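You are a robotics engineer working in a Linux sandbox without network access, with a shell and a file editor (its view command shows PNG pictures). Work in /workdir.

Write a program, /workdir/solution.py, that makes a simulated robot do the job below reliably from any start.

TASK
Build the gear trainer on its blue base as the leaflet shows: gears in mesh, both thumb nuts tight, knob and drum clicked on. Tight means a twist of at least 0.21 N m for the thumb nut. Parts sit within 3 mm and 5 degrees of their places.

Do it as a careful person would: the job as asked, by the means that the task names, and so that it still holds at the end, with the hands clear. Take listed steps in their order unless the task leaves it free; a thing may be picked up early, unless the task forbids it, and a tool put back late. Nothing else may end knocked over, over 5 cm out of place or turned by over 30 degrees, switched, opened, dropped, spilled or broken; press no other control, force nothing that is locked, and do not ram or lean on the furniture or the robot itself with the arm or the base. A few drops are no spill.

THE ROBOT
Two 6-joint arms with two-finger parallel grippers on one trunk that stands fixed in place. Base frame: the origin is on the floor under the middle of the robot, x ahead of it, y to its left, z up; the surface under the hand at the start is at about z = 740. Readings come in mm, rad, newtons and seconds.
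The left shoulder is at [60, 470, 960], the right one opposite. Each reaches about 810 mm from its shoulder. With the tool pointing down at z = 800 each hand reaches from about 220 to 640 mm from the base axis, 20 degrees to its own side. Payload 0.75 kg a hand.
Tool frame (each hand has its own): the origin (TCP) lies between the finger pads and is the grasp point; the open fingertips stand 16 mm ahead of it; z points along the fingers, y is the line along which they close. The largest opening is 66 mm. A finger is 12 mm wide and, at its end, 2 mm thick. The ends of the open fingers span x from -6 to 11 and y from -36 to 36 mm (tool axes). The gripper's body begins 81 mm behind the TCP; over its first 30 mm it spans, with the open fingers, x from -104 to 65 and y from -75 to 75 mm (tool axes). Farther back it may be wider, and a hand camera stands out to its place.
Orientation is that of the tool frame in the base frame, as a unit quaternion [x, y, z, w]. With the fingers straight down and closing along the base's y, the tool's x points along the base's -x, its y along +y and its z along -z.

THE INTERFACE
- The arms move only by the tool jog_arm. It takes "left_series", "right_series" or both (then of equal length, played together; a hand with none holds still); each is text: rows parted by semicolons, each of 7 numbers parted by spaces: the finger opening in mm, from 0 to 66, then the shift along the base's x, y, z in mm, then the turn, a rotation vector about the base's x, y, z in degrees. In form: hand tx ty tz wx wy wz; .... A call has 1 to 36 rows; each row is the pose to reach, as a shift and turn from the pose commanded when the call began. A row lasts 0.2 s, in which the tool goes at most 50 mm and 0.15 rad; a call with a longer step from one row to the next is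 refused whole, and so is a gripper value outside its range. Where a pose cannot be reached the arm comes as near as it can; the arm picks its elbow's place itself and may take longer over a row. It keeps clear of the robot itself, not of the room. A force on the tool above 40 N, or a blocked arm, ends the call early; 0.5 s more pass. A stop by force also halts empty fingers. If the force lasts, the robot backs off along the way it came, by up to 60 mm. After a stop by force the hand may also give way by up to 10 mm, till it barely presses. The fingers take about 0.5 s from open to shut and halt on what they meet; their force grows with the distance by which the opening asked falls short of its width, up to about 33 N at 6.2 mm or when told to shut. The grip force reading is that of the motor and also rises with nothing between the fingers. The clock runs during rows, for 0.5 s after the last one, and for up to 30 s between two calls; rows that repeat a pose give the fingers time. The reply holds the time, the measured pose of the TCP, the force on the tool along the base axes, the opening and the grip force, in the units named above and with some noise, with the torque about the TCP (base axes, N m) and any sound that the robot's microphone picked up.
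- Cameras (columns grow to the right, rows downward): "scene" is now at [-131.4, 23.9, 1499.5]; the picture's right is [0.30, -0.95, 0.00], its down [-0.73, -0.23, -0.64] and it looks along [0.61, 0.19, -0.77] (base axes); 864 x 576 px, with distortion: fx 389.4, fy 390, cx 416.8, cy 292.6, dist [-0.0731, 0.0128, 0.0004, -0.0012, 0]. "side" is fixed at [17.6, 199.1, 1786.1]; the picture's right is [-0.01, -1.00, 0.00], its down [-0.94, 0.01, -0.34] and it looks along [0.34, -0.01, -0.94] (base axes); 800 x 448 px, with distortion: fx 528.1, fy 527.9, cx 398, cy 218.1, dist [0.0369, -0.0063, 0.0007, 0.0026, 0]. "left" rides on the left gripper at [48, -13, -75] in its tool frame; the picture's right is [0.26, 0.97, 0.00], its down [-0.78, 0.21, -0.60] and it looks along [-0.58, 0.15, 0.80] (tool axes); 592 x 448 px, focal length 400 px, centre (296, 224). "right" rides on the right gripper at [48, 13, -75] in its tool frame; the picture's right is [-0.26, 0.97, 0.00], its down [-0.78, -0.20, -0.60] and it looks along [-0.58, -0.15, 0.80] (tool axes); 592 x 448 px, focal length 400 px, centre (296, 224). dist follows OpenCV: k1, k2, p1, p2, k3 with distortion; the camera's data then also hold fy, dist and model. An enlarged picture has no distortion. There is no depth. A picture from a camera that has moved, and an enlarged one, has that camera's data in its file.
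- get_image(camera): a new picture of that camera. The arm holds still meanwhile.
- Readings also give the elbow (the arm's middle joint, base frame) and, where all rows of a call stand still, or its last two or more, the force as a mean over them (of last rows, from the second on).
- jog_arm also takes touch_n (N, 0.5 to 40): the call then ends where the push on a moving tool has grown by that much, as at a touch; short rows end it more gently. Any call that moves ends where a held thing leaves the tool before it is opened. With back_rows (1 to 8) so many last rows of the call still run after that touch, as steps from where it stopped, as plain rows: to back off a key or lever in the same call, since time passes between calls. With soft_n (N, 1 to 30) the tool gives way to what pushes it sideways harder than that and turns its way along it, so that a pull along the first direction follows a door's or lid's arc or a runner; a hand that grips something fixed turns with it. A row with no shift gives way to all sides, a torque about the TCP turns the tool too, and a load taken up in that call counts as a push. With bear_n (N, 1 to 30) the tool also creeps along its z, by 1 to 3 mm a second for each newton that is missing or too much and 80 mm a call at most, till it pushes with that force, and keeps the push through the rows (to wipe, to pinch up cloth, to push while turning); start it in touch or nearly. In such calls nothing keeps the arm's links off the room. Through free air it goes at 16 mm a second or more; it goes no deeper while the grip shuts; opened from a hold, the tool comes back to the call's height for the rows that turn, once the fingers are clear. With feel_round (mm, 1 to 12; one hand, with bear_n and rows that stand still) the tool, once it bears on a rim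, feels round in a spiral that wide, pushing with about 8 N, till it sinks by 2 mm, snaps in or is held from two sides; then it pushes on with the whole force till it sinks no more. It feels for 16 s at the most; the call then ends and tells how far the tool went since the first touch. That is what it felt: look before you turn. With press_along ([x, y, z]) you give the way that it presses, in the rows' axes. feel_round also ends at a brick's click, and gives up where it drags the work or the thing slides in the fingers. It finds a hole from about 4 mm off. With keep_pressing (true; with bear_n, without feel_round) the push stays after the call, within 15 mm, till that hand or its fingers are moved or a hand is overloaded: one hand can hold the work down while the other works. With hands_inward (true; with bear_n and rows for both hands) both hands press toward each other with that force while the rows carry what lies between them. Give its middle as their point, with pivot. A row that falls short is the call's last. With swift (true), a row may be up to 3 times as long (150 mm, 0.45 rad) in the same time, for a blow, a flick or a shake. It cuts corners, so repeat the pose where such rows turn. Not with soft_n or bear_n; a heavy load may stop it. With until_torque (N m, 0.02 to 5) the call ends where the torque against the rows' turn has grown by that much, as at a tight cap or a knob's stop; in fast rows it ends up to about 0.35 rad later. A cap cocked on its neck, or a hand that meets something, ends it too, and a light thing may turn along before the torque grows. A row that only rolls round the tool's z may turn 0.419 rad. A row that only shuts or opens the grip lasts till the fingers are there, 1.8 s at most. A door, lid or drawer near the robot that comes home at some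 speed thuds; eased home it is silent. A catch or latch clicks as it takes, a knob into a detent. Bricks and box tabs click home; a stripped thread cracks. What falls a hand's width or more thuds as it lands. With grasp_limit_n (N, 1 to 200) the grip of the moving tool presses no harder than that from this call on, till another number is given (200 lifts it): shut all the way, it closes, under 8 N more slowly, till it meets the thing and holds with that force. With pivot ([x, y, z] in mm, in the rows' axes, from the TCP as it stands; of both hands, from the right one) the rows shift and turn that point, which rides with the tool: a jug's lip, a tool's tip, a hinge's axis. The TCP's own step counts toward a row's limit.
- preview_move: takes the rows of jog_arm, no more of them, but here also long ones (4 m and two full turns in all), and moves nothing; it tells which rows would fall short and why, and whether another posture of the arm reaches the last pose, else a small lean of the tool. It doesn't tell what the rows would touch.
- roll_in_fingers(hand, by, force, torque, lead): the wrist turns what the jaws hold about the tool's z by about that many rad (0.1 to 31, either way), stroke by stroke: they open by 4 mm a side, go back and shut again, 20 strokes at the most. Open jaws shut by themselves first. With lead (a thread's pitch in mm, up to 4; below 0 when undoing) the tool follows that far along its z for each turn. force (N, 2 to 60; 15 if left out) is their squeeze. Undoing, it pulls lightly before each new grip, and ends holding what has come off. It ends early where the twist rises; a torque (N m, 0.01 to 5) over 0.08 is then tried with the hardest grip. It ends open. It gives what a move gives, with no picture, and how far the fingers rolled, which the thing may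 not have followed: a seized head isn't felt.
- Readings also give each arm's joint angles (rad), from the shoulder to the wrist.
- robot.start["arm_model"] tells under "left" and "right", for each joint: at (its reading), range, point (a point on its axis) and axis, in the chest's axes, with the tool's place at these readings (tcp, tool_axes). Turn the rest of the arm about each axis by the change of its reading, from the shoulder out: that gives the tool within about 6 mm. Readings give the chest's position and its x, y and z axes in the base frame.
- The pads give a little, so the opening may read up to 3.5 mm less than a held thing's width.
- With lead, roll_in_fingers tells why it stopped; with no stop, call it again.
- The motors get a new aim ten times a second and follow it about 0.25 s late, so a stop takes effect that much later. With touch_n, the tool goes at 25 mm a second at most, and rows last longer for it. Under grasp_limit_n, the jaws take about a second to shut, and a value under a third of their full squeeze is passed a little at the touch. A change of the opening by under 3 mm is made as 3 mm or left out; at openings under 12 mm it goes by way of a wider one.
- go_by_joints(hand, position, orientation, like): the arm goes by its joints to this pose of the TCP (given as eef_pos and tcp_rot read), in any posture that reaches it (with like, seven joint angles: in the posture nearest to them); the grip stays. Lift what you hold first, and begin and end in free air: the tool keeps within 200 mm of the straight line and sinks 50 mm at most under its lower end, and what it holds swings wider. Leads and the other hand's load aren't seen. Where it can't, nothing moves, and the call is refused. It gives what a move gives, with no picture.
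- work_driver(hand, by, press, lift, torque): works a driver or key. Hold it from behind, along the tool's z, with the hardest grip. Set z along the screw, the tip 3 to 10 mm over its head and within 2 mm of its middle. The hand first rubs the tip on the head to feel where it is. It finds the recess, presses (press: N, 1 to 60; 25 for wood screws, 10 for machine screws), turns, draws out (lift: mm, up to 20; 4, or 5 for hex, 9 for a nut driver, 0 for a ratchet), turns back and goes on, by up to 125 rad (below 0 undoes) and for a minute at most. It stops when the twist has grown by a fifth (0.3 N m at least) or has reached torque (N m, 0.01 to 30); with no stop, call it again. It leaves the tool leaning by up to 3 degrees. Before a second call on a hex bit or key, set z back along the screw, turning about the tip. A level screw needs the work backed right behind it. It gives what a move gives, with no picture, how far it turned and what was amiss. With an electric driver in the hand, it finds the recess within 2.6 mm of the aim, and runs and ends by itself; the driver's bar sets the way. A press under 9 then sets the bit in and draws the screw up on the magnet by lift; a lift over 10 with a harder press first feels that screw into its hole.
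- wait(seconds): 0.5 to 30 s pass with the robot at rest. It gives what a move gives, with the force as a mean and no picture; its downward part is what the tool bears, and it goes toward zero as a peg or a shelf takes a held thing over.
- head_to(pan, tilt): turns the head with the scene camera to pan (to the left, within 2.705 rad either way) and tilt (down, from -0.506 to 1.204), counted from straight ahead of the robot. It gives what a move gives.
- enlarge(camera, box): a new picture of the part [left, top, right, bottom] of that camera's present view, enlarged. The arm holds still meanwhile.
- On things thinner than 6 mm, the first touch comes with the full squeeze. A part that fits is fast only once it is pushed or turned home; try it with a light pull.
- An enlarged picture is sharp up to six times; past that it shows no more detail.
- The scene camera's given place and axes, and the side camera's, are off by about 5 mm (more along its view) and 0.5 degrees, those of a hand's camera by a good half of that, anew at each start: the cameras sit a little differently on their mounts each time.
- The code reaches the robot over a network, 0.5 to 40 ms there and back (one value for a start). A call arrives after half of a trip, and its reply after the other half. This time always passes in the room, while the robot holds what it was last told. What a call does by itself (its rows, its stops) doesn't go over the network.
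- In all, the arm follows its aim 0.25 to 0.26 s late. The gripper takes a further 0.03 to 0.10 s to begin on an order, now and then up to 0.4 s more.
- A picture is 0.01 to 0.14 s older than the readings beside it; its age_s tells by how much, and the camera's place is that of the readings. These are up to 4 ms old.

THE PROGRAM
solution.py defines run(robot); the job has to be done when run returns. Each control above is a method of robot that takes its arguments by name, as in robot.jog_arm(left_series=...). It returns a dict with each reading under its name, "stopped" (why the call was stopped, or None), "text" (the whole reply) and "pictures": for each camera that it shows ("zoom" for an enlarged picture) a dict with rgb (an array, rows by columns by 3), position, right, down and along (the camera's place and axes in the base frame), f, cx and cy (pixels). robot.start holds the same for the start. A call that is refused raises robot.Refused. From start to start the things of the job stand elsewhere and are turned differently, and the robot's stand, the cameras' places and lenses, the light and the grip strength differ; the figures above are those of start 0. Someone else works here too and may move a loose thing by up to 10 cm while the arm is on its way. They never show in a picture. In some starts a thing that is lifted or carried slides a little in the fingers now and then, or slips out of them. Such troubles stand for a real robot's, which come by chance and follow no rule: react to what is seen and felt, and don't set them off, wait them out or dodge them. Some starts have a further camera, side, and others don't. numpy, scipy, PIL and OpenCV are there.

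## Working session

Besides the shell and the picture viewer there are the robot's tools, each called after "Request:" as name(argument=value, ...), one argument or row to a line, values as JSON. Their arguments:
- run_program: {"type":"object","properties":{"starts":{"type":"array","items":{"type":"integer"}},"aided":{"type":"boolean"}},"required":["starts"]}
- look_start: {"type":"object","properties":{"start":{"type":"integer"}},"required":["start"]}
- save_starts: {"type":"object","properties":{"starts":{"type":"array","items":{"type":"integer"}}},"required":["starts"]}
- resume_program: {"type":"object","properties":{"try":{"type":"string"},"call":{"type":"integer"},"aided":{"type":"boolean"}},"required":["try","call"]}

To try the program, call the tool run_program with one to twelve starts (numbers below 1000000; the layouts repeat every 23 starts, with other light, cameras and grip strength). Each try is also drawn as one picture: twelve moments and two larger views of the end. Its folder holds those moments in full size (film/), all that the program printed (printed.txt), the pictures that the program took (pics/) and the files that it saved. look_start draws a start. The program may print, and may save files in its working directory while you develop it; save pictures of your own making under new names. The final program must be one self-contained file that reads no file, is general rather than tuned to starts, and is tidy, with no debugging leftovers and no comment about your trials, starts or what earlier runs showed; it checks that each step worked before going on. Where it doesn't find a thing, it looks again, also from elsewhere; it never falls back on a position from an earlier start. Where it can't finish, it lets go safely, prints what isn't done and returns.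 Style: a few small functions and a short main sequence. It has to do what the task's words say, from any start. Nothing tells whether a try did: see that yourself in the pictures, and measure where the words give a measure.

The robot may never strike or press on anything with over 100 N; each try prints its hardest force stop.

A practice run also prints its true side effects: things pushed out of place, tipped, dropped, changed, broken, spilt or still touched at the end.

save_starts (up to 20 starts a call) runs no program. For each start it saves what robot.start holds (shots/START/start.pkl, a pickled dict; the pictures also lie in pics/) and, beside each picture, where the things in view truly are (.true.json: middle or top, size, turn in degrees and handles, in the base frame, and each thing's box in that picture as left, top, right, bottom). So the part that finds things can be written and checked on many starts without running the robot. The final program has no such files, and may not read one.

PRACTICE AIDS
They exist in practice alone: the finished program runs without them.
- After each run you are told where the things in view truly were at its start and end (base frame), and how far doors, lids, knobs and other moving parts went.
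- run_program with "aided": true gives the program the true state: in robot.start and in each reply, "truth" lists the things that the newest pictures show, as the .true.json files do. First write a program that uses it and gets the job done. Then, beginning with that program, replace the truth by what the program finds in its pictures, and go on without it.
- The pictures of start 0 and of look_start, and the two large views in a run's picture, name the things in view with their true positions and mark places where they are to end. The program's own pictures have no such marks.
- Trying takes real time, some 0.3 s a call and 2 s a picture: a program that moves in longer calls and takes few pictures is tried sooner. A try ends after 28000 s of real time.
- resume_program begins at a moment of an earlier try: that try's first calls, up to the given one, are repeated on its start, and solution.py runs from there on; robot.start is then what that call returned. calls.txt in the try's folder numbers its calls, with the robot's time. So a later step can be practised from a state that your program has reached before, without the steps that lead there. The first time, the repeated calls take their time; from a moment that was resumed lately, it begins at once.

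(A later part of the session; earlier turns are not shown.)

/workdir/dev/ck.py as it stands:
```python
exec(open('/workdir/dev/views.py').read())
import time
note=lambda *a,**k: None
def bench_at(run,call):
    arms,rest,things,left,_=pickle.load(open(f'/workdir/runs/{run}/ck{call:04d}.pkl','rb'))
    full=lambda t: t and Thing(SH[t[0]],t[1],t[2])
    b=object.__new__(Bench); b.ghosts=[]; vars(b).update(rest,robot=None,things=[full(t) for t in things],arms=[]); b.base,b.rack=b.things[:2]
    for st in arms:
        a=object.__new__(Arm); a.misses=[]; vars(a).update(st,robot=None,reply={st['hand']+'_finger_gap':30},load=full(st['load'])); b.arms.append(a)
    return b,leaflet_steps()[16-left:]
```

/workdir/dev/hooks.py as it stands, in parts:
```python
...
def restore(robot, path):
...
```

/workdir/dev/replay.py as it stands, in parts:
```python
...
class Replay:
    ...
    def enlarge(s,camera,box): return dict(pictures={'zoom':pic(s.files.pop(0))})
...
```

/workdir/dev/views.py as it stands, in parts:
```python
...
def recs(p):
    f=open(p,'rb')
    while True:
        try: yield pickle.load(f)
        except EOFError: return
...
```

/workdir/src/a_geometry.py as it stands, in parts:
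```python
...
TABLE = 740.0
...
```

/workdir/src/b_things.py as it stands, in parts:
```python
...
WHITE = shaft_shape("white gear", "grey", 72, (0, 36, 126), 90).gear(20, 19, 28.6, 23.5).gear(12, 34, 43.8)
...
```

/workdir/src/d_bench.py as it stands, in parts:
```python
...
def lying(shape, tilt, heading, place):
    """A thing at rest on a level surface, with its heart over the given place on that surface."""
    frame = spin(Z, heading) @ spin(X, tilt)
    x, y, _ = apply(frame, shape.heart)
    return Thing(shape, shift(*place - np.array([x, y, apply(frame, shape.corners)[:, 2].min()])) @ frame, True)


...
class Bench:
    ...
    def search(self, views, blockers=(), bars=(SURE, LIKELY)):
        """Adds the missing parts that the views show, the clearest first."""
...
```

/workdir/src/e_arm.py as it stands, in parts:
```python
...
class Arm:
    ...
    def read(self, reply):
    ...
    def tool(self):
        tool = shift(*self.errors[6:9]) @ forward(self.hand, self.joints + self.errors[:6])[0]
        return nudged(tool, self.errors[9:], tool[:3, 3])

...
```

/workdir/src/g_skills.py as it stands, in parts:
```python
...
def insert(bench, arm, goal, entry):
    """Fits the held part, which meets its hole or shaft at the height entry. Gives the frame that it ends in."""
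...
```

```bash
cd /workdir; cat > /tmp/p12.py <<'EOF'
import glob,re
for f in sorted(glob.glob('/workdir/runs/04[0-9]_*/log.txt')+glob.glob('/workdir/runs/03[5-9]_*/log.txt')):
    L=open(f).read().splitlines(); out=[]
    for i,l in enumerate(L):
        m=re.search(r'TROUBLE the (.*?) (isn.t where it was|has moved)',l)
        if m:
            prev=[x for x in L[:i] if ' LEG ' in x or ' WAIT ' in x][-1]; nxt=[x for x in L[i:] if ' LEG '+m[1] in x][:1]
            g=lambda s: (re.search(r'\[[^\]]*\]',s)[0].replace('  ',' '), (re.search(r'tilt (\d+)',s) or [0,'?'])[1])
            out.append(f"{l.split()[1]} {m[1]} {g(prev)} -> {g(nxt[0]) if nxt else None}")
    if out: print(f.split('/')[-2], '\n     '.join(out))
EOF
python /tmp/p12.py
```

```text
036_start162 t740 bush ('[289.3 415.3 750.9]', '0') -> ('[268.9 463.4 750.9]', '0')
037_start161 t355 red gear ('[293.8 -65.5 760.6]', '104') -> ('[304.7 -75.1 760.7]', '104')
038_start187 t187 bush ('[614.2 258.3 750.9]', '0') -> ('[597.7 356.6 750.9]', '0')
     t474 pillar ('[524.1 487.2 749.8]', '90') -> ('[ 503. -325.2 761.4]', '0')
038_start191 t519 bridge ('[329.7 -15. 749.9]', '0') -> ('[ 349. -101.2 750. ]', '0')
041_start41 t438 green gear ('[397.8 31.9 768.7]', '52') -> ('[500.8 51.4 769.3]', '52')
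043_start38 t658 bush ('[218. 271. 750.9]', '0') -> ('[181.5 184.4 750.9]', '0')
043_start40 t320 green gear ('[636.9 357.4 778.9]', '0') -> ('[715.2 339.8 770. ]', '123')
043_start44 t939 bush ('[ 394.2 -125.7 753. ]', '90') -> ('[ 399.9 -130.6 753.5]', '76')
046_start133 t459 green gear ('[406.  42.1 768.7]', '52') -> ('[473.4 57.6 770.5]', '122')
046_start49 t207 white gear ('[577.7 111.7 769.5]', '0') -> ('[603.3 136.9 769.9]', '123')
     t346 red gear ('[384.4 242.2 764.3]', '0') -> ('[436.6 205.5 761.1]', '104')
046_start51 t98 bush ('[650.7 408.8 750.9]', '0') -> ('[639.9 334.4 750.9]', '0')
046_start54 t108 bush ('[306.6 208. 750.9]', '0') -> ('[246.6 55.4 750.9]', '0')
046_start57 t141 bush ('[407.7 -68.9 750.9]', '0') -> ('[ 407.2 -118.6 753.4]', '1')
046_start61 t325 green gear ('[494.1 -65.8 768.5]', '51') -> ('[ 518.3 -127.2 768.4]', '52')
```

```bash
cd /workdir; cp -r src /tmp/src_now; cat > exp/watch.py <<'EOF'
CKPATH = '/workdir/runs/046_start49/ck0104.pkl'
def run(robot):
    bench, todo = restore(robot, CKPATH)
    bench.things = [t for t in bench.things if t.shape is not WHITE]
    bench.things.append(lying(WHITE, 36, 0, (343.7, 193.5, TABLE)))
    arm = bench.arms[0]
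    import json
    def show(tag):
        r = robot._robot.enlarge(camera="scene", box=[330, 120, 480, 250])
        print(tag, arm.tool[:3, 3].round(), [(t.get('name'), t.get('middle')) for t in r.get('truth', []) if 'gear' in str(t.get('name'))])
    show('start')
EOF
sed -n 136,150p runs/046_start49/calls.txt; sed -n 36,44p runs/046_start49/calls.txt; python - <<'EOF'
import pickle,numpy as np,sys
sys.path.insert(0,'/workdir/dev')
exec(open('/workdir/dev/ck.py').read())
np.set_printoptions(precision=3,suppress=True,linewidth=200)
for k,r in enumerate(recs('/workdir/runs/046_start49/moves.pkl')):
    if r[9]=='white gear' or (r[0]=='left' and k<20): print(k,r[0],r[1],r[4],r[9],r[10])
EOF
```

```text
136 304.3 s jog_arm
137 308.8 s jog_arm
138 308.9 s get_image
139 312.0 s jog_arm
140 312.0 s get_image
141 313.8 s jog_arm
142 315.3 s jog_arm
143 316.6 s jog_arm
144 321.6 s jog_arm
145 322.3 s jog_arm
146 322.3 s get_image
147 324.4 s jog_arm
148 324.4 s get_image
149 326.3 s jog_arm
150 327.4 s jog_arm
36 83.1 s jog_arm
37 88.1 s jog_arm
38 90.4 s jog_arm
39 90.4 s get_image
40 93.7 s jog_arm
41 93.7 s get_image
42 95.1 s jog_arm
43 96.4 s jog_arm
44 97.5 s jog_arm
0 left [ 0.594  0.046  1.688 -0.002  1.423  0.59 ] [-0.2   -0.348  2.13  -0.006  1.357 -0.197] None 12
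2 left [-0.2   -0.348  2.13  -0.006  1.357 -0.197] [ 0.813  0.51   1.384 -0.001  1.074  0.005] None 29
3 left [ 0.813  0.51   1.384 -0.001  1.074  0.005] [ 0.863  0.559  1.294 -0.011  1.122  1.399] None 23
4 left [ 0.863  0.559  1.294 -0.011  1.122  1.399] [ 0.768  0.561  1.29  -0.004  1.13  -1.3  ] None 38
5 left [ 0.768  0.561  1.29  -0.004  1.13  -1.3  ] [-0.196 -0.372  2.15  -0.016  1.371 -0.157] None 37
10 left [-0.196 -0.372  2.15  -0.016  1.371 -0.157] [ 0.524  0.807  0.999 -0.008  1.252  0.048] None 31
11 left [ 0.524  0.807  0.999 -0.008  1.252  0.048] [ 0.522  0.938  0.978 -0.013  1.15   0.048] None 13
12 left [ 0.522  0.938  0.978 -0.013  1.15   0.048] [ 0.523  0.954  0.986 -0.014  1.128  0.049] None 4
13 left [ 0.523  0.954  0.986 -0.014  1.128  0.049] [ 0.522  0.975  0.987 -0.014  1.107  0.041] None 4
14 left [ 0.522  0.975  0.987 -0.014  1.107  0.041] [ 0.523  0.975  0.985 -0.012  1.108  0.039] None 3
15 left [ 0.523  0.973  0.987 -0.013  1.104  0.04 ] [ 0.815  0.874  1.036 -0.002  1.154 -0.021] bush 20
16 left [ 0.815  0.874  1.036 -0.002  1.154 -0.021] [ 0.815  0.899  1.042 -0.002  1.139 -0.023] bush 5
17 left [ 0.815  0.899  1.042 -0.002  1.139 -0.023] [ 0.815  0.916  1.037 -0.002  1.133 -0.023] bush 4
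18 left [ 0.815  0.916  1.037 -0.002  1.133 -0.023] [ 0.815  0.914  1.038 -0.005  1.123 -0.022] bush 3
19 left [ 0.815  0.914  1.038 -0.005  1.123 -0.022] [ 0.815  0.918  1.041 -0.005  1.11  -0.022] bush 5
60 left [ 0.721  0.995  1.075 -0.628  0.767  1.791] [ 1.162  0.697  1.73  -0.923  1.422 -0.641] white gear 57
61 left [ 1.162  0.697  1.73  -0.923  1.422 -0.641] [ 1.163  0.727  1.729 -0.928  1.407 -0.619] white gear 5
62 left [ 1.163  0.727  1.729 -0.928  1.407 -0.619] [ 1.163  0.747  1.722 -0.927  1.392 -0.601] white gear 4
63 left [ 1.163  0.747  1.722 -0.927  1.392 -0.601] [ 1.164  0.758  1.722 -0.934  1.387 -0.594] white gear 6
64 left [ 1.164  0.758  1.722 -0.934  1.387 -0.594] [ 1.165  0.762  1.717 -0.933  1.393 -0.596] white gear 3
70 left [0.504 0.563 1.761 0.47  1.083 1.022] [ 0.839  0.743  1.117 -0.075  1.137  0.418] white gear 23
71 left [ 0.839  0.743  1.117 -0.075  1.137  0.418] [ 0.832  0.76   1.127 -0.073  1.098  0.411] white gear 5
72 left [ 0.832  0.76   1.127 -0.073  1.098  0.411] [ 0.833  0.769  1.137 -0.075  1.078  0.414] white gear 4
73 left [ 0.833  0.769  1.137 -0.075  1.078  0.414] [ 0.833  0.77   1.139 -0.071  1.08   0.413] white gear 3
74 left [ 0.833  0.77   1.139 -0.071  1.08   0.413] [ 0.834  0.77   1.137 -0.073  1.087  0.416] white gear 3
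75 left [ 0.834  0.77   1.137 -0.073  1.087  0.416] [ 0.835  0.772  1.135 -0.073  1.074  0.415] white gear 3
76 left [ 0.835  0.772  1.135 -0.073  1.074  0.415] [ 0.836  0.767  1.134 -0.074  1.081  0.418] white gear 3
77 left [ 0.836  0.767  1.134 -0.074  1.081  0.418] [ 0.834  0.769  1.136 -0.072  1.086  0.414] white gear 3
78 left [ 0.834  0.769  1.136 -0.072  1.086  0.414] [ 0.834  0.779  1.137 -0.072  1.073  0.415] white gear 5
79 left [ 0.834  0.779  1.137 -0.072  1.073  0.415] [ 0.833  0.798  1.148 -0.074  1.041  0.416] white gear 8
80 left [ 0.833  0.798  1.148 -0.074  1.041  0.416] [ 0.833  0.798  1.148 -0.074  1.041  0.416] white gear 3
```

```bash
cd /workdir && ls && wc -l src/*.py && diff -r src old/src_046
```

```text
dev
exp
old
pics
runs
shots
solution.py
src
start0
   81 src/a_geometry.py
  147 src/b_shapes.py
   77 src/b_things.py
  293 src/c_vision.py
  232 src/d_bench.py
  302 src/e_arm.py
  232 src/f_plan.py
  301 src/g_skills.py
  315 src/h_job.py
 1980 total
diff -r src/f_plan.py old/src_046/f_plan.py
55c55
<             at_deck = (placed[..., 0] < DECK_EDGE + 5 * wide) & (level or heights > DECK_UNDERSIDE)
---
>             at_deck = (placed[..., 0] < DECK_EDGE) & (level or heights > DECK_UNDERSIDE)
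79c79
<     able = (abs(tools[:, 2, 1]) < 0.88) & (tools[:, 2, 2] < -0.36)
---
>     able = (abs(tools[:, 2, 1]) < 0.85) & (tools[:, 2, 2] < -0.36)
124c124
<         turns = np.add.outer((0, 180), range(-70, 71, 5) if fine else [0]).ravel()
---
>         turns = np.add.outer((0, 180), range(-70, 71, 10) if fine else [0]).ravel()
diff -r src/g_skills.py old/src_046/g_skills.py
144a145
>             arm.misses.append(tool)
165d165
<     arm.misses.append(leg.tool)         # till it has worked
174a175
>         arm.misses.append(tool)
178d178
<     arm.misses.pop()
```

```bash
cd /workdir && cat src/a_geometry.py src/b_shapes.py src/b_things.py
```

```text
"""Builds the gear trainer with two soft arms, guided by model-based vision.

Lengths are in mm. Poses are 4 x 4 matrices in the robot's base frame. A part's own frame has its
origin in the middle of its underside, and z points up when the part is the right way up.
"""
from contextlib import suppress
from dataclasses import dataclass, replace
from functools import cache
from itertools import product

import cv2
import numpy as np
from numpy import radians as rad
from numpy.linalg import inv, norm
from scipy.linalg import block_diag
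from scipy.spatial import ConvexHull
from scipy.spatial.transform import Rotation

# ---------------------------------------------------------------- geometry

X, Y, Z = np.eye(3)
HANDS = ("left", "right")
SIDE = {"left": -1, "right": 1}
TABLE = 740.0
DECK_EDGE, DECK_UNDERSIDE, DECK_TOP = 184, 769, 850     # the robot's own deck with a margin; it may overhang the table


def turn(vector):
    return cv2.Rodrigues(np.asarray(vector, float))[0]


def turn_of(rotation):
    return Rotation.from_matrix(rotation[:3, :3]).as_rotvec()


def pose(rotation=None, place=(0, 0, 0)):
    result = np.eye(4)
    result[:3, 3] = place
    if rotation is not None:
        result[:3, :3] = rotation
    return result


def shift(x, y, z):
    return pose(place=(x, y, z))


def spin(axis, degrees):
    return pose(turn(axis * rad(degrees)))


def apply(frame, points):
    return np.asarray(points, float) @ frame[:3, :3].T + frame[:3, 3]


def unit(vectors):
    return vectors / np.maximum(norm(vectors, axis=-1, keepdims=True), 1e-9)


def angle(a, b):
    return np.degrees(np.arctan2(norm(np.cross(a, b)), np.dot(a, b)))


def turn_between(a, b):
    return turn(unit(np.cross(a, b)) * rad(angle(a, b)))


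def nudged(frame, step, about):
    """The frame turned by step[3:] about a point and shifted by step[:3]."""
    rotation = turn(step[3:])
    return pose(rotation, about + step[:3] - rotation @ about) @ frame


def step_between(old, new, about):
    change = new @ inv(old)
    return np.r_[apply(change, about) - about, turn_of(change)]


def circle(count, phase=0.0):
    a = np.arange(count) * 2 * np.pi / count + phase
    return np.c_[np.cos(a), np.sin(a), np.zeros(count)]


# ---------------------------------------------------------------- shapes

class Shape:
    """A kind of rigid thing as the cameras see it: edges, round rods, convex solids and colour spots."""

    def __init__(self, name, colour=None, count=1, tilts=(0,), period=0, holds=()):
        self.name, self.colour, self.count = name, colour, count
        self.tilts = tilts                    # in which it can lie, in degrees from upright
        self.period = period                  # the turn after which it looks the same; 0 if it is round
        self.holds = holds                    # where to pinch it: y, z, reach of the fingertips past z, width
        self.rims = []                        # where to pinch a wheel by its faces: radius, z, width
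        self.edges = np.zeros((0, 4, 3))      # point, tangent, normals of the two faces
        self.bevels = np.zeros(0)             # by how much each edge is chamfered
        self.rods = []                        # foot, radius, height
        self.solids, self.pieces = [], []     # face planes, and corners, of each convex piece
        self.corners = np.zeros((0, 3))
        self.deck = None                      # height of a flat top that parts can fall on
        self.spots = np.zeros((0, 2, 3))      # points that have its colour, and their normals

    @property
    def heart(self):
        return (self.spots[:, 0] if len(self.spots) else self.corners).mean(0)

    @property
    def steady_tilts(self):
        return self.tilts[:2] if self is RED else self.tilts

    @property
    def points(self):
        return np.r_[self.corners, self.spots[:, 0]]

    def add_edges(self, points, tangent, one, other, bevel=0.0):
        self.edges = np.concatenate([self.edges, np.stack(np.broadcast_arrays(points, tangent, one, other), 1)])
        self.bevels = np.r_[self.bevels, [bevel] * len(points)]
        return self

    def line(self, a, b, one, other, gap=2.0):
        a, b = np.asarray(a, float), np.asarray(b, float)
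        count = int(norm(b - a) / gap + 0.77) or 1
        along = (np.arange(count)[:, None] + 0.5) / count
        return self.add_edges(a + along * (b - a), unit(b - a), one, other)

    def outline(self, points, normal, gap=2.0):
        for a, b in zip(points, np.roll(points, -1, 0)):
            self.line(a, b, normal, normal, gap)
        return self

    def paint(self, points, normal):
        self.spots = np.concatenate([self.spots, np.stack(np.broadcast_arrays(points, normal), 1)])
        return self

    def solid(self, points):
        points = np.asarray(points, float)
        self.solids.append(np.unique(ConvexHull(points).equations.round(5), axis=0))
        self.pieces.append(points)
        self.corners = np.concatenate(self.pieces)
        return self

    def drum(self, radius, low, high, at=(0, 0, 0)):
        ring = circle(12) * radius + at
        return self.solid(np.r_[ring + low * Z, ring + high * Z])

    def box(self, low, high, gap=None):
        """A box; with a gap, its edges are sampled too, all but those of its underside."""
        corners = np.array(list(product(*zip(low, high))), float)
        middle = corners.mean(0)
        for a, b in product(corners, repeat=2) if gap else ():
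            if np.count_nonzero(b - a) == 1 and (b - a).sum() > 0 and b[2] > low[2]:
                faces = np.diag(np.sign(a - middle))[a == b]
                self.line(a, b, *faces, gap)
        return self.solid(corners)

    def rings(self, profile, at=(0, 0, 0)):
        """The corner circles of a turned profile that runs anticlockwise in (radius, height, chamfer)."""
        profile = np.array(profile, float)
        normals = unit(np.diff(profile[:, :2], axis=0) @ [[0, -1], [1, 0]])
        for (radius, height, bevel), one, other in zip(profile[1:-1], normals, normals[1:]):
            out = circle(int(radius * 2.5 + 12.1))
            if one[0] * other[1] < one[1] * other[0]:       # a hollow corner shows with its wall
                one = other = max(one, other, key=lambda n: abs(n[0]))
            self.add_edges(out * radius + height * Z + at, np.cross(Z, out),
                           out * one[0] + one[1] * Z, out * other[0] + other[1] * Z, bevel)
        return self

    def turned(self, profile, at=(0, 0, 0), painted=True):
        for (r0, z0, _), (r1, z1, _) in zip(profile, profile[1:]):
            if r0 == r1 and z1 > z0:
                self.rods.append((np.add(at, z0 * Z), r0, z1 - z0))
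                self.drum(r0, z0, z1, at)
                for height in np.linspace(z0, z1, int((z1 - z0) / 6) + 3)[1:-1] if painted else ():
                    self.paint(circle(10) * r0 + height * Z + at, circle(10))
            elif z0 == z1 and abs(r0 - r1) > 3 and painted:
                self.paint(circle(20) * (r0 + r1) / 2 + z0 * Z + at, Z * np.sign(r0 - r1))
        return self.rings(profile, at)

    def hole(self, at, radius, bevel):
        return self.rings([(radius + 9, 0, 0), (radius, 0, bevel), (radius, -9, 0)], at)

    def gear(self, teeth, low, high, free=None):
        """A toothed wheel. The fingers can pinch its faces from the rim down to the radius free."""
        self.rims += [(free, (low + high) / 2, high - low)] if free else []
        pitch = 1.5 * teeth
        tooth = np.array([(-4.2, -2.3), (0, -2.3), (2.45, -1), (2.45, 1), (0, 2.3), (-4.2, 2.3)]) + (pitch, 0)
        rim = np.concatenate([out * tooth[:, :1] + np.cross(Z, out) * tooth[:, 1:] for out in circle(teeth)])
        for height, normal in ((low, -Z), (high, Z)):
            self.outline(rim + height * Z, normal, 4.0)
            self.paint(circle(teeth) * (pitch - 5) + height * Z, normal)
        self.paint(circle(teeth) * (pitch + 2) + (low + high) / 2 * Z, circle(teeth))
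        return self.drum(pitch + 2, low, high)


@dataclass(eq=False)
class Thing:
    shape: Shape
    frame: np.ndarray
    loose: bool = False

    @property
    def heart(self):
        return apply(self.frame, self.shape.heart)

    @property
    def tilt(self):
        return angle(self.frame[:3, 2], Z)

    @property
    def under_deck(self):
        """How far it reaches under the robot's deck, or nearly so."""
        x, _, z = apply(self.frame, self.shape.corners).T
        return np.max(DECK_EDGE + 3 - x[z < DECK_TOP], initial=0)

    def way_out(self, tool):
        """The way in which fingers at the tool's pose come clear of it: up, unless a wheel or the deck is over them."""
        under_wheel = self.shape in GEARS and (self.tilt > 110 or abs(tool[:3, 1] @ self.frame[:3, 2]) > 0.9)
        return -tool[:3, 2] if under_wheel or self.under_deck else Z

    def strays(self, other, limit):
        """Whether it lies more than limit mm or degrees from another thing."""
        return max(norm(self.heart - other.heart), angle(self.frame[:3, 2], other.frame[:3, 2])) > limit


def nearest(things, point):
    return min(things, key=lambda thing: norm(thing.heart - point))


# ---------------------------------------------------------------- the kit

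PITCH, STUD = 48.0, 104.0       # from the middle of the base to the outer shafts and to the studs
PLATE = 18.0                    # the height of the base


def bolted_block(shape, x, y, z):
    shape.deck = z
    shape.box((-x, -y, 0), (x, y, z), 3.0).box((-12, y, 0), (12, y + 22, 5), 3.0)
    return shape.box((-12, -y - 22, 0), (12, -y, 5), 3.0)


def base_shape():
    shape = bolted_block(Shape("base", "blue"), 45, 125, PLATE)
    for y in (-PITCH, 0, PITCH):
        mark = np.array([(-4.15, -9.15, 0), (4.15, -9.15, 0), (4.15, 9.15, 0), (-4.15, 9.15, 0)])
        shape.hole((0, y, PLATE), 9.15, 0).outline(mark + (-37.8, y, PLATE), Z, 1.0)
    for y in (-STUD, STUD):
        shape.turned([(4, PLATE, 0), (4, 85.3, 0.9), (0, 85.3, 0)], (0, y, 0), painted=False)
    return shape.paint(list(product((-22, 22), range(-120, 121, 20), [PLATE])), Z)


def rack_shape():
    shape = bolted_block(Shape("rack"), 70, 60, 22)
    for x, y in RACK_HOLES:
        shape.hole((x, y, 22), 6.5, 0)
    return shape


def leaflet_shape():
    face = np.array([(0, -211, 1), (0, 211, 1), (152, 211, 262), (152, -211, 262)], float)
    return Shape("leaflet").outline(face, unit(Z - 1.7 * X), 4.0).solid(np.r_[face, face[:2] + 304 * X])


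def bridge_shape():
    holds = [(y, 5, 3, 36) for y in (0, -24, 24, -76, 76)]
    shape = Shape("bridge", "grey", period=180, holds=holds).box((-18, -120, 0), (18, 120, 10), 3.0)
    for y, radius in ((-STUD, 4.45), (-PITCH, 9.3), (0, 9.3), (PITCH, 9.3), (STUD, 4.45)):
        shape.hole((0, y, 10), radius, 0.65)
    return shape.paint(list(product((-13, 13), range(-110, 111, 20), [10])), Z)


def shaft_shape(name, colour, length, tilts, period):
    holds = [(0, length - 11, 8, 12), (0, 7, 5, 12)] + [(0, 42, 7, 20)] * (colour == "red")
    profile = [(0, 0, 0), (6, 0, 1.1), (6, 16, 0), (10, 16, 0.8), (10, 50.4, 0.8), (6, 50.4, 0), (6, length, 1.1),
               (0, length, 0)]
    return Shape(name, colour, 1, tilts, period, holds).turned(profile, painted=False)


def flanged_shape(name, colour, count, bore, step, flange, height, bevel, tilts):
    profile = [(bore, 5, 0), (bore, 0, 1.1), (9, 0, 0.85), (9, step, 0), (flange, step, bevel), (flange, height, bevel),
               (bore, height, 1.1), (bore, height - 5, 0)]
    holds = [(0, (step + height) / 2, 2.7 if step > 5 else 5.5, 2 * flange)]
    return Shape(name, colour, count, tilts, 0, holds).turned(profile)


def cap_shape(name, colour, radius):
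    profile = [(6, 5, 0), (6, 0, 1), (radius, 0, 0.65), (radius, 14, 0.4), (radius - 0.4, 14, 0),
               (radius - 0.4, 16.3, 0.7), (0, 16.3, 0)]
    shape = Shape(name, colour, 1, (0, 180, 90), 0, [(0, 9, 5.5, 2 * radius)]).turned(profile)
    return shape.rings(profile[:3]).rings(profile[:3])      # the bore alone tells which way is up, so it counts thrice


RACK_HOLES = ((45, 0), (-45, 38), (-45, -38))
BASE, RACK, LEAFLET, BRIDGE = base_shape(), rack_shape(), leaflet_shape(), bridge_shape()
BUSH = flanged_shape("bush", "brass", 6, 6.2, 9, 13, 17, 0.75, (0, 180, 66, 90))
NUT = flanged_shape("thumb nut", "grey", 2, 4.5, 5, 13.5, 14, 0.3, (0, 180, 90))
WHITE = shaft_shape("white gear", "grey", 72, (0, 36, 126), 90).gear(20, 19, 28.6, 23.5).gear(12, 34, 43.8)
RED = shaft_shape("red gear", "red", 85, (0, 104, 76), 30).gear(12, 19, 28.6, 13)
GREEN = shaft_shape("green gear", "green", 85, (0, 52, 124), 18).gear(20, 34, 43.8, 19)
PILLAR = Shape("pillar", "black", 2, (0, 90), 0, [(0, 33, 8, 20)]).turned(
    [(4.4, 5, 0), (4.4, 0, 1.5), (10, 0, 0.45), (10, 43, 0.45), (4.4, 43, 1.5), (4.4, 38, 0)])
KNOB, DRUM = cap_shape("knob", "red", 20.7), cap_shape("drum", "green", 15.7)
GEARS = (WHITE, RED, GREEN)
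PARTS = (BUSH, *GEARS, PILLAR, BRIDGE, NUT, KNOB, DRUM)
```

```bash
cd /workdir && cat src/c_vision.py
```

```text
# ---------------------------------------------------------------- seeing

VIVID = ("blue", "brass", "red", "green")       # grey and black change much with gloss


def ramp(values, low, high):
    return np.clip((values - low) / (high - low), 0, 1)


class View:
    """A picture with its camera's pose, and the maps that shapes are matched against."""

    def __init__(self, picture, frame, table_colour=None):
        self.rgb, self.frame, self.table_colour = picture["rgb"].astype(np.float32), frame, table_colour
        if table_colour is None:
            some = self.rgb[::4, ::4].reshape(-1, 3)
            self.table_colour = np.median(some[some.sum(1) >= np.percentile(some.sum(1), 75)], axis=0) + 6
        self.f, self.centre = picture["f"], np.array([picture["cx"], picture["cy"]])
        self.size = np.array(self.rgb.shape[1::-1])
        self.tone = cv2.GaussianBlur(np.sqrt(self.rgb + 8) * 16, (0, 0), 0.7)
        self.maps = {}

    @property
    def eye(self):
        return self.frame[:3, 3]

    def pixels(self, points):
        seen = (points - self.eye) @ self.frame[:3, :3]
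        return seen[..., :2] / np.maximum(seen[..., 2:], 1) * self.f + self.centre

    def at_height(self, pixels, height):
        flat = (np.asarray(pixels, float) - self.centre) / self.f
        rays = np.concatenate([flat, np.ones_like(flat[..., :1])], -1) @ self.frame[:3, :3].T
        return self.eye + rays * (height - self.eye[2]) / np.minimum(rays[..., 2:], -0.01)

    def inside(self, pixels, border=3):
        return ((pixels > border) & (pixels < self.size - 1 - border)).all(-1)

    def scale(self, point):
        """Pixels to the millimetre at a point."""
        return self.f / max((point - self.eye) @ self.frame[:3, 2], 20)

    def directions(self, blur):
        """Edge directions as doubled-angle vectors: of length 1 on an edge, 0 on a plain surface."""
        if blur not in self.maps:
            tone = cv2.GaussianBlur(self.tone, (0, 0), max(blur * 0.6, 0.5))
            gx, gy = (cv2.Sobel(tone, -1, *order) / 8 for order in ((1, 0), (0, 1)))
            xx, yy, xy = (gx * gx).sum(2), (gy * gy).sum(2), (gx * gy).sum(2)
            doubled = np.dstack([xx - yy, 2 * xy]) / (xx + yy + 9 / max(blur, 1))[..., None]
            self.maps[blur] = cv2.GaussianBlur(doubled, (0, 0), max(blur * 0.6, 0.3))
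        return self.maps[blur]

    def colour(self, name):
        """How much each pixel has the named colour, judged against the colour of the table."""
        if name not in self.maps:
            tint = np.log((cv2.GaussianBlur(self.rgb, (0, 0), 1.2) + 6) / np.float32(self.table_colour))
            r, g, b = tint.transpose(2, 0, 1)
            bare = np.float32((abs(b - r) < 0.09) & (abs(r - g) < 0.06) & (abs(r) < 0.4))
            cool = b - r - cv2.blur(bare * (b - r), (151, 151)) / (cv2.blur(bare, (151, 151)) + 0.02)
            self.maps.update({
                "blue": ramp(b - r, 0.45, 0.65) * ramp(b - g, 0.1, 0.2),
                "brass": ramp(g - b, 0.15, 0.35) * ramp(r - g, -0.1, 0) * ramp(r - g, 0.45, 0.3),
                "red": ramp(r - g, 0.35, 0.6),
                "green": ramp(g - r, 0.25, 0.5) * ramp(g - b, 0, 0.12),
                "black": ramp(np.maximum(r, b), -0.75, -1.05) * ramp(g, -0.75, -1.05),
                "grey": ramp(cool, 0.025, 0.08) * ramp(cool, 0.55, 0.4) * ramp(r, -1.1, -0.75),
            })
        return self.maps[name]


def camera_frame(picture):
    axes = Rotation.from_matrix(np.c_[picture["right"], picture["down"], picture["along"]])
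    return pose(axes.as_matrix(), picture["position"])


def sample(image, pixels):
    pixels = np.asarray(pixels, np.float32)
    grid = pixels.reshape(len(pixels), -1, 2)
    values = cv2.remap(image, grid[..., 0], grid[..., 1], cv2.INTER_LINEAR, borderMode=cv2.BORDER_REPLICATE)
    return values.reshape(pixels.shape[:-1] + image.shape[2:])


def pierce(planes, starts, rays):
    """Where rays enter and leave a convex solid, in ray lengths. They miss it if they leave first."""
    slope = rays @ planes[:, :3].T
    meets = -(planes[:, 3] + starts @ planes[:, :3].T) / np.where(abs(slope) < 1e-9, 1e-9, slope)
    return np.where(slope <= -1e-9, meets, 0).max(-1), np.where(slope > -1e-9, meets, np.inf).min(-1)


def hidden(eye, points, things, margin=0.0):
    """Which of the points the things hide from the eye."""
    result = np.zeros(len(points), bool)
    for thing in things:
        back = inv(thing.frame)
        start = apply(back, eye)
        rays = apply(back, points) - start
        for planes in thing.shape.solids:
            enters, leaves = pierce(planes - (0, 0, 0, margin), start, rays)
            result |= (enters < leaves) & (enters < 1 - (2.5 + margin) / norm(rays, axis=1))
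    return result


def showing(view, thing, samples, blockers):
    """Those of a thing's samples (each begins with a point in the thing's frame) that a view shows."""
    samples = samples[view.inside(view.pixels(apply(thing.frame, samples[:, 0])))]
    points = apply(thing.frame, samples[:, 0])
    return samples[~(hidden(view.eye, points, [thing]) | hidden(view.eye, points, blockers, 0.7))]


def outline_of(shape, eye):
    """The points and tangents of a shape's edges and sides, and whether they face the eye."""
    points, tangents, one, other = shape.edges.transpose(1, 0, 2)
    facing = np.einsum("nij,nj->ni", shape.edges[:, 2:], unit(eye - points))
    upper = (facing[:, 0] > facing[:, 1]) == (facing.sum(1) > 0)        # which side of a chamfer is the outline
    share = np.where(facing.min(1) > 0, abs(one[:, 2]), upper)[:, None]
    pieces = [np.stack([points - shape.bevels[:, None] * (share * one + (1 - share) * other), tangents], 1)]
    shown = [facing.max(1) > 0.08]
    for (foot, radius, height), sign in product(shape.rods, (-1, 1)):
        towards = (eye - foot) * (1, 1, 0)
        cos = radius / max(norm(towards), radius)
        out = unit(towards) * cos + sign * np.cross(Z, unit(towards)) * np.sqrt(1 - cos * cos)
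        count = int(height * min(norm(towards) / norm(eye - foot), 0.67) + 0.1)         # few if seen end on
        heights = np.linspace(1.3, height - 1.3, count)[:, None] * Z
        pieces.append(np.stack(np.broadcast_arrays(foot + out * radius + heights, Z), 1))
        shown.append(np.full(len(heights), cos < 0.8))
    return np.concatenate(pieces), np.concatenate(shown)


def contour(view, thing, blockers):
    """The points and tangents of the edges that a thing shows, in its own frame."""
    edges, shown = outline_of(thing.shape, apply(inv(thing.frame), view.eye))
    return showing(view, thing, edges[shown], blockers)


def colour_pixels(view, thing, blockers):
    """The pixels at which a thing should show its colour."""
    spots, eye = thing.shape.spots, apply(inv(thing.frame), view.eye)
    spots = spots[(spots[:, 1] * unit(eye - spots[:, 0])).sum(1) > 0.25]
    return view.pixels(apply(thing.frame, showing(view, thing, spots, blockers)[:, 0]))


def project_edges(view, edges, frame):
    """Each edge sample's point, its pixel and the edge's normal in the picture."""
    points = apply(frame, edges[:, 0])
    pixels = view.pixels(points)
    along = unit(view.pixels(apply(frame, edges[:, 0] + 0.1 * edges[:, 1])) - pixels)
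    return points, pixels, along @ [[0, 1], [-1, 0]]


def nearest_edges(view, pixels, normals, reach):
    """How far along each normal the picture's best edge lies, and how clear that edge is."""
    offsets = np.arange(-int(2 * reach) - 3, int(2 * reach) + 4)
    lines = pixels[:, None] + offsets[:, None] * normals[:, None]
    along = normals[:, None] @ [[0, 1], [-1, 0]]
    one, middle, other = (sample(view.tone, lines + k * along) for k in (-1, 0, 1))
    mean = (one + middle + other) / 3
    slope = norm(mean[:, 2:] - mean[:, :-2], axis=2) / 2
    aslant = norm(other - one, axis=2)[:, 2:-2] / 2
    before, here, after = slope[:, :-2], slope[:, 1:-1], slope[:, 2:]
    peaks = (here > before) & (here >= after) & (here > 1.5 * aslant)
    clear = peaks * here ** 2 / (here ** 2 + 16)
    places = offsets[2:-2] + np.clip((before - after) / np.minimum(2 * (before + after - 2 * here), -1e-6), -1, 1)
    best = (clear * here ** 0.3 * np.exp(-(places / reach) ** 2 / 2)).argmax(1)
    rows = np.arange(len(pixels))
    return places[rows, best], clear[rows, best]


def spread(sigmas, axes=np.eye(3)):
    """The covariance of a pose that is known to sigmas (mm and degrees) along the given axes."""
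    both = np.kron(np.eye(2), axes[:3, :3])
    return both @ np.diag(np.r_[sigmas[:3], rad(sigmas[3:])] ** 2) @ both.T


@dataclass
class Match:
    thing: Thing
    score: float            # 1 if all edges are where the shape has them
    doubt: np.ndarray = None
    count: int = 0          # of the edge samples in view

    @property
    def evidence(self):
        """What speaks for the match, less what speaks against it. Unlike the score, it grows with the detail."""
        return self.score * (self.count + 10) - 0.4 * self.count


def slide(view, thing, span, blockers=()):
    """Slides a thing's outline and colour over the picture, by up to span mm, to where they fit best."""
    edges, spots = contour(view, thing, blockers), colour_pixels(view, thing, blockers)
    if len(edges) < 12:
        return Match(thing, -1.0)
    edges = edges[np.linspace(0, len(edges) - 1, min(len(edges), 160)).astype(int)]
    points, pixels, normals = project_edges(view, edges, thing.frame)
    scale = view.scale(points.mean(0))
    blur = 2 if span * scale < 30 else 3
    line = np.linspace(-span, span, 2 * int(np.ceil(span * scale / blur)) + 1)
    shifts = np.stack(np.meshgrid(line, line), -1).reshape(-1, 2)
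    doubled = np.c_[normals[:, 0] ** 2 - normals[:, 1] ** 2, 2 * normals.prod(1)].astype(np.float32)
    scores = np.einsum("nsk,nk->s", sample(view.directions(blur), pixels[:, None] + shifts * scale), doubled)
    scores /= len(edges) + 10
    if len(spots) > 3:
        lacking = 1 - sample(view.colour(thing.shape.colour), spots[:, None] + shifts * scale).mean(0)
        scores *= 1 - lacking * (0.7 if thing.shape.colour in VIVID else 0.3)
    frame = shift(*view.frame[:3, :2] @ shifts[scores.argmax()]) @ thing.frame
    return Match(replace(thing, frame=frame), scores.max())


def fit(views, thing, doubt, blockers=(), prior=None, reaches=(5, 3, 2, 1.5, 1.2)):
    """Refines a thing's pose by the edges in the views. doubt is the prior's covariance, about its heart."""
    prior = prior or thing
    about, spring = prior.heart, inv(doubt)
    for k, reach in enumerate(np.repeat(reaches, 2)):
        if k % 4 == 0:
            shown = [(view, edges) for view in views if len(edges := contour(view, thing, blockers)) > 8]
        if not shown:
            return Match(thing, 0.0, doubt)
        slopes, errors, clears = [], [], []
        for view, edges in shown:
            points, pixels, normals = project_edges(view, edges, thing.frame)
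            error, clear = nearest_edges(view, pixels, normals, reach)
            depth = (points - view.eye) @ view.frame[:3, 2:3]
            push = np.c_[normals * view.f, -((pixels - view.centre) * normals).sum(1)] @ view.frame[:3, :3].T / depth
            slopes.append(np.c_[push, np.cross(points - about, push)])
            errors.append(error)
            clears.append(clear)
        slope, error, clear = map(np.concatenate, (slopes, errors, clears))
        step, pull = np.zeros(6), spring @ step_between(thing.frame, prior.frame, about)
        for width in (reach, reach * 0.6, reach * 0.5):
            weighted = slope.T * clear / (1 + ((error - slope @ step) / width) ** 2) ** 2 / (4 * reach)
            step = np.linalg.solve(weighted @ slope + spring, weighted @ error + pull)
        thing = replace(thing, frame=nudged(thing.frame, step, about))
    score = np.sum(clear * np.exp(-((error - slope @ step) / 1.5) ** 2)) / (len(error) + 10)
    return Match(thing, score, inv(weighted @ slope + spring), len(error))


def share_of(colours, view, thing, blockers):
    """How much of a thing shows in any of the colours."""
    pixels = colour_pixels(view, thing, blockers)
    return sample(sum(map(view.colour, colours)), pixels).mean() if len(pixels) > 3 else 0


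def with_colour(view, match, blockers):
    """The match, with a lower score as far as the thing's colour is missing."""
    share = share_of([match.thing.shape.colour], view, match.thing, blockers)
    return replace(match, score=match.score * ramp(share, 0.1, 0.55))


def has_its_colour(view, thing, blockers, lenient):
    """Whether a thing shows no strange colour and its own, unless glare is allowed for or only a shaft is in view."""
    own = {thing.shape.colour} & set(VIVID)
    lenient = lenient or (thing.shape in GEARS and len(colour_pixels(view, thing, blockers)) < 4)
    return (share_of(set(VIVID) - own, view, thing, blockers) < 0.25
            and (not own or lenient or share_of(own, view, thing, blockers) > 0.4))


def ranked(matches):
    return sorted(matches, key=lambda match: -match.score)


def best(matches):
    return ranked(matches)[0]


def scattered(view, thing, doubt):
    """Guesses at a pose that differ in their turn and in their distance from the eye, as far as these are in doubt."""
    degrees, ray = np.degrees(np.sqrt(np.trace(doubt[3:, 3:]))), unit(thing.heart - view.eye)
    count = int(25 + 6 * degrees) if degrees > 2 else 0
    steps = np.random.default_rng(0).multivariate_normal(np.zeros(6), 1.5 * doubt, count)
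    return [thing] + [replace(thing, frame=nudged(thing.frame, np.r_[ray * (ray @ step[:3]), step[3:]], thing.heart))
                      for step in steps]


def lookalikes(thing):
    """A thing, and the poses that are easily taken for its own: a gear a little turned, the bridge one hole on."""
    changes = [np.eye(4)]
    if thing.shape is BRIDGE:
        changes += [shift(0, y, 0) for y in (-PITCH, PITCH)]
    elif thing.shape in GEARS:
        changes += [spin(Z, degrees) for degrees in range(3, thing.shape.period, 3)]
    return [replace(thing, frame=thing.frame @ change) for change in changes]


def flipped(thing):
    return replace(thing, frame=thing.frame @ shift(0, 0, thing.shape.corners[:, 2].max()) @ spin(X, 180))


def likeliest(view, guesses, span, blockers, favour=1.0):
    """The guess that can be slid to the best fit. The first one's score is multiplied by favour."""
    scores = np.array([slide(view, guess, span, blockers).score for guess in guesses])
    scores[0] *= favour
    return guesses[scores.argmax()]
```

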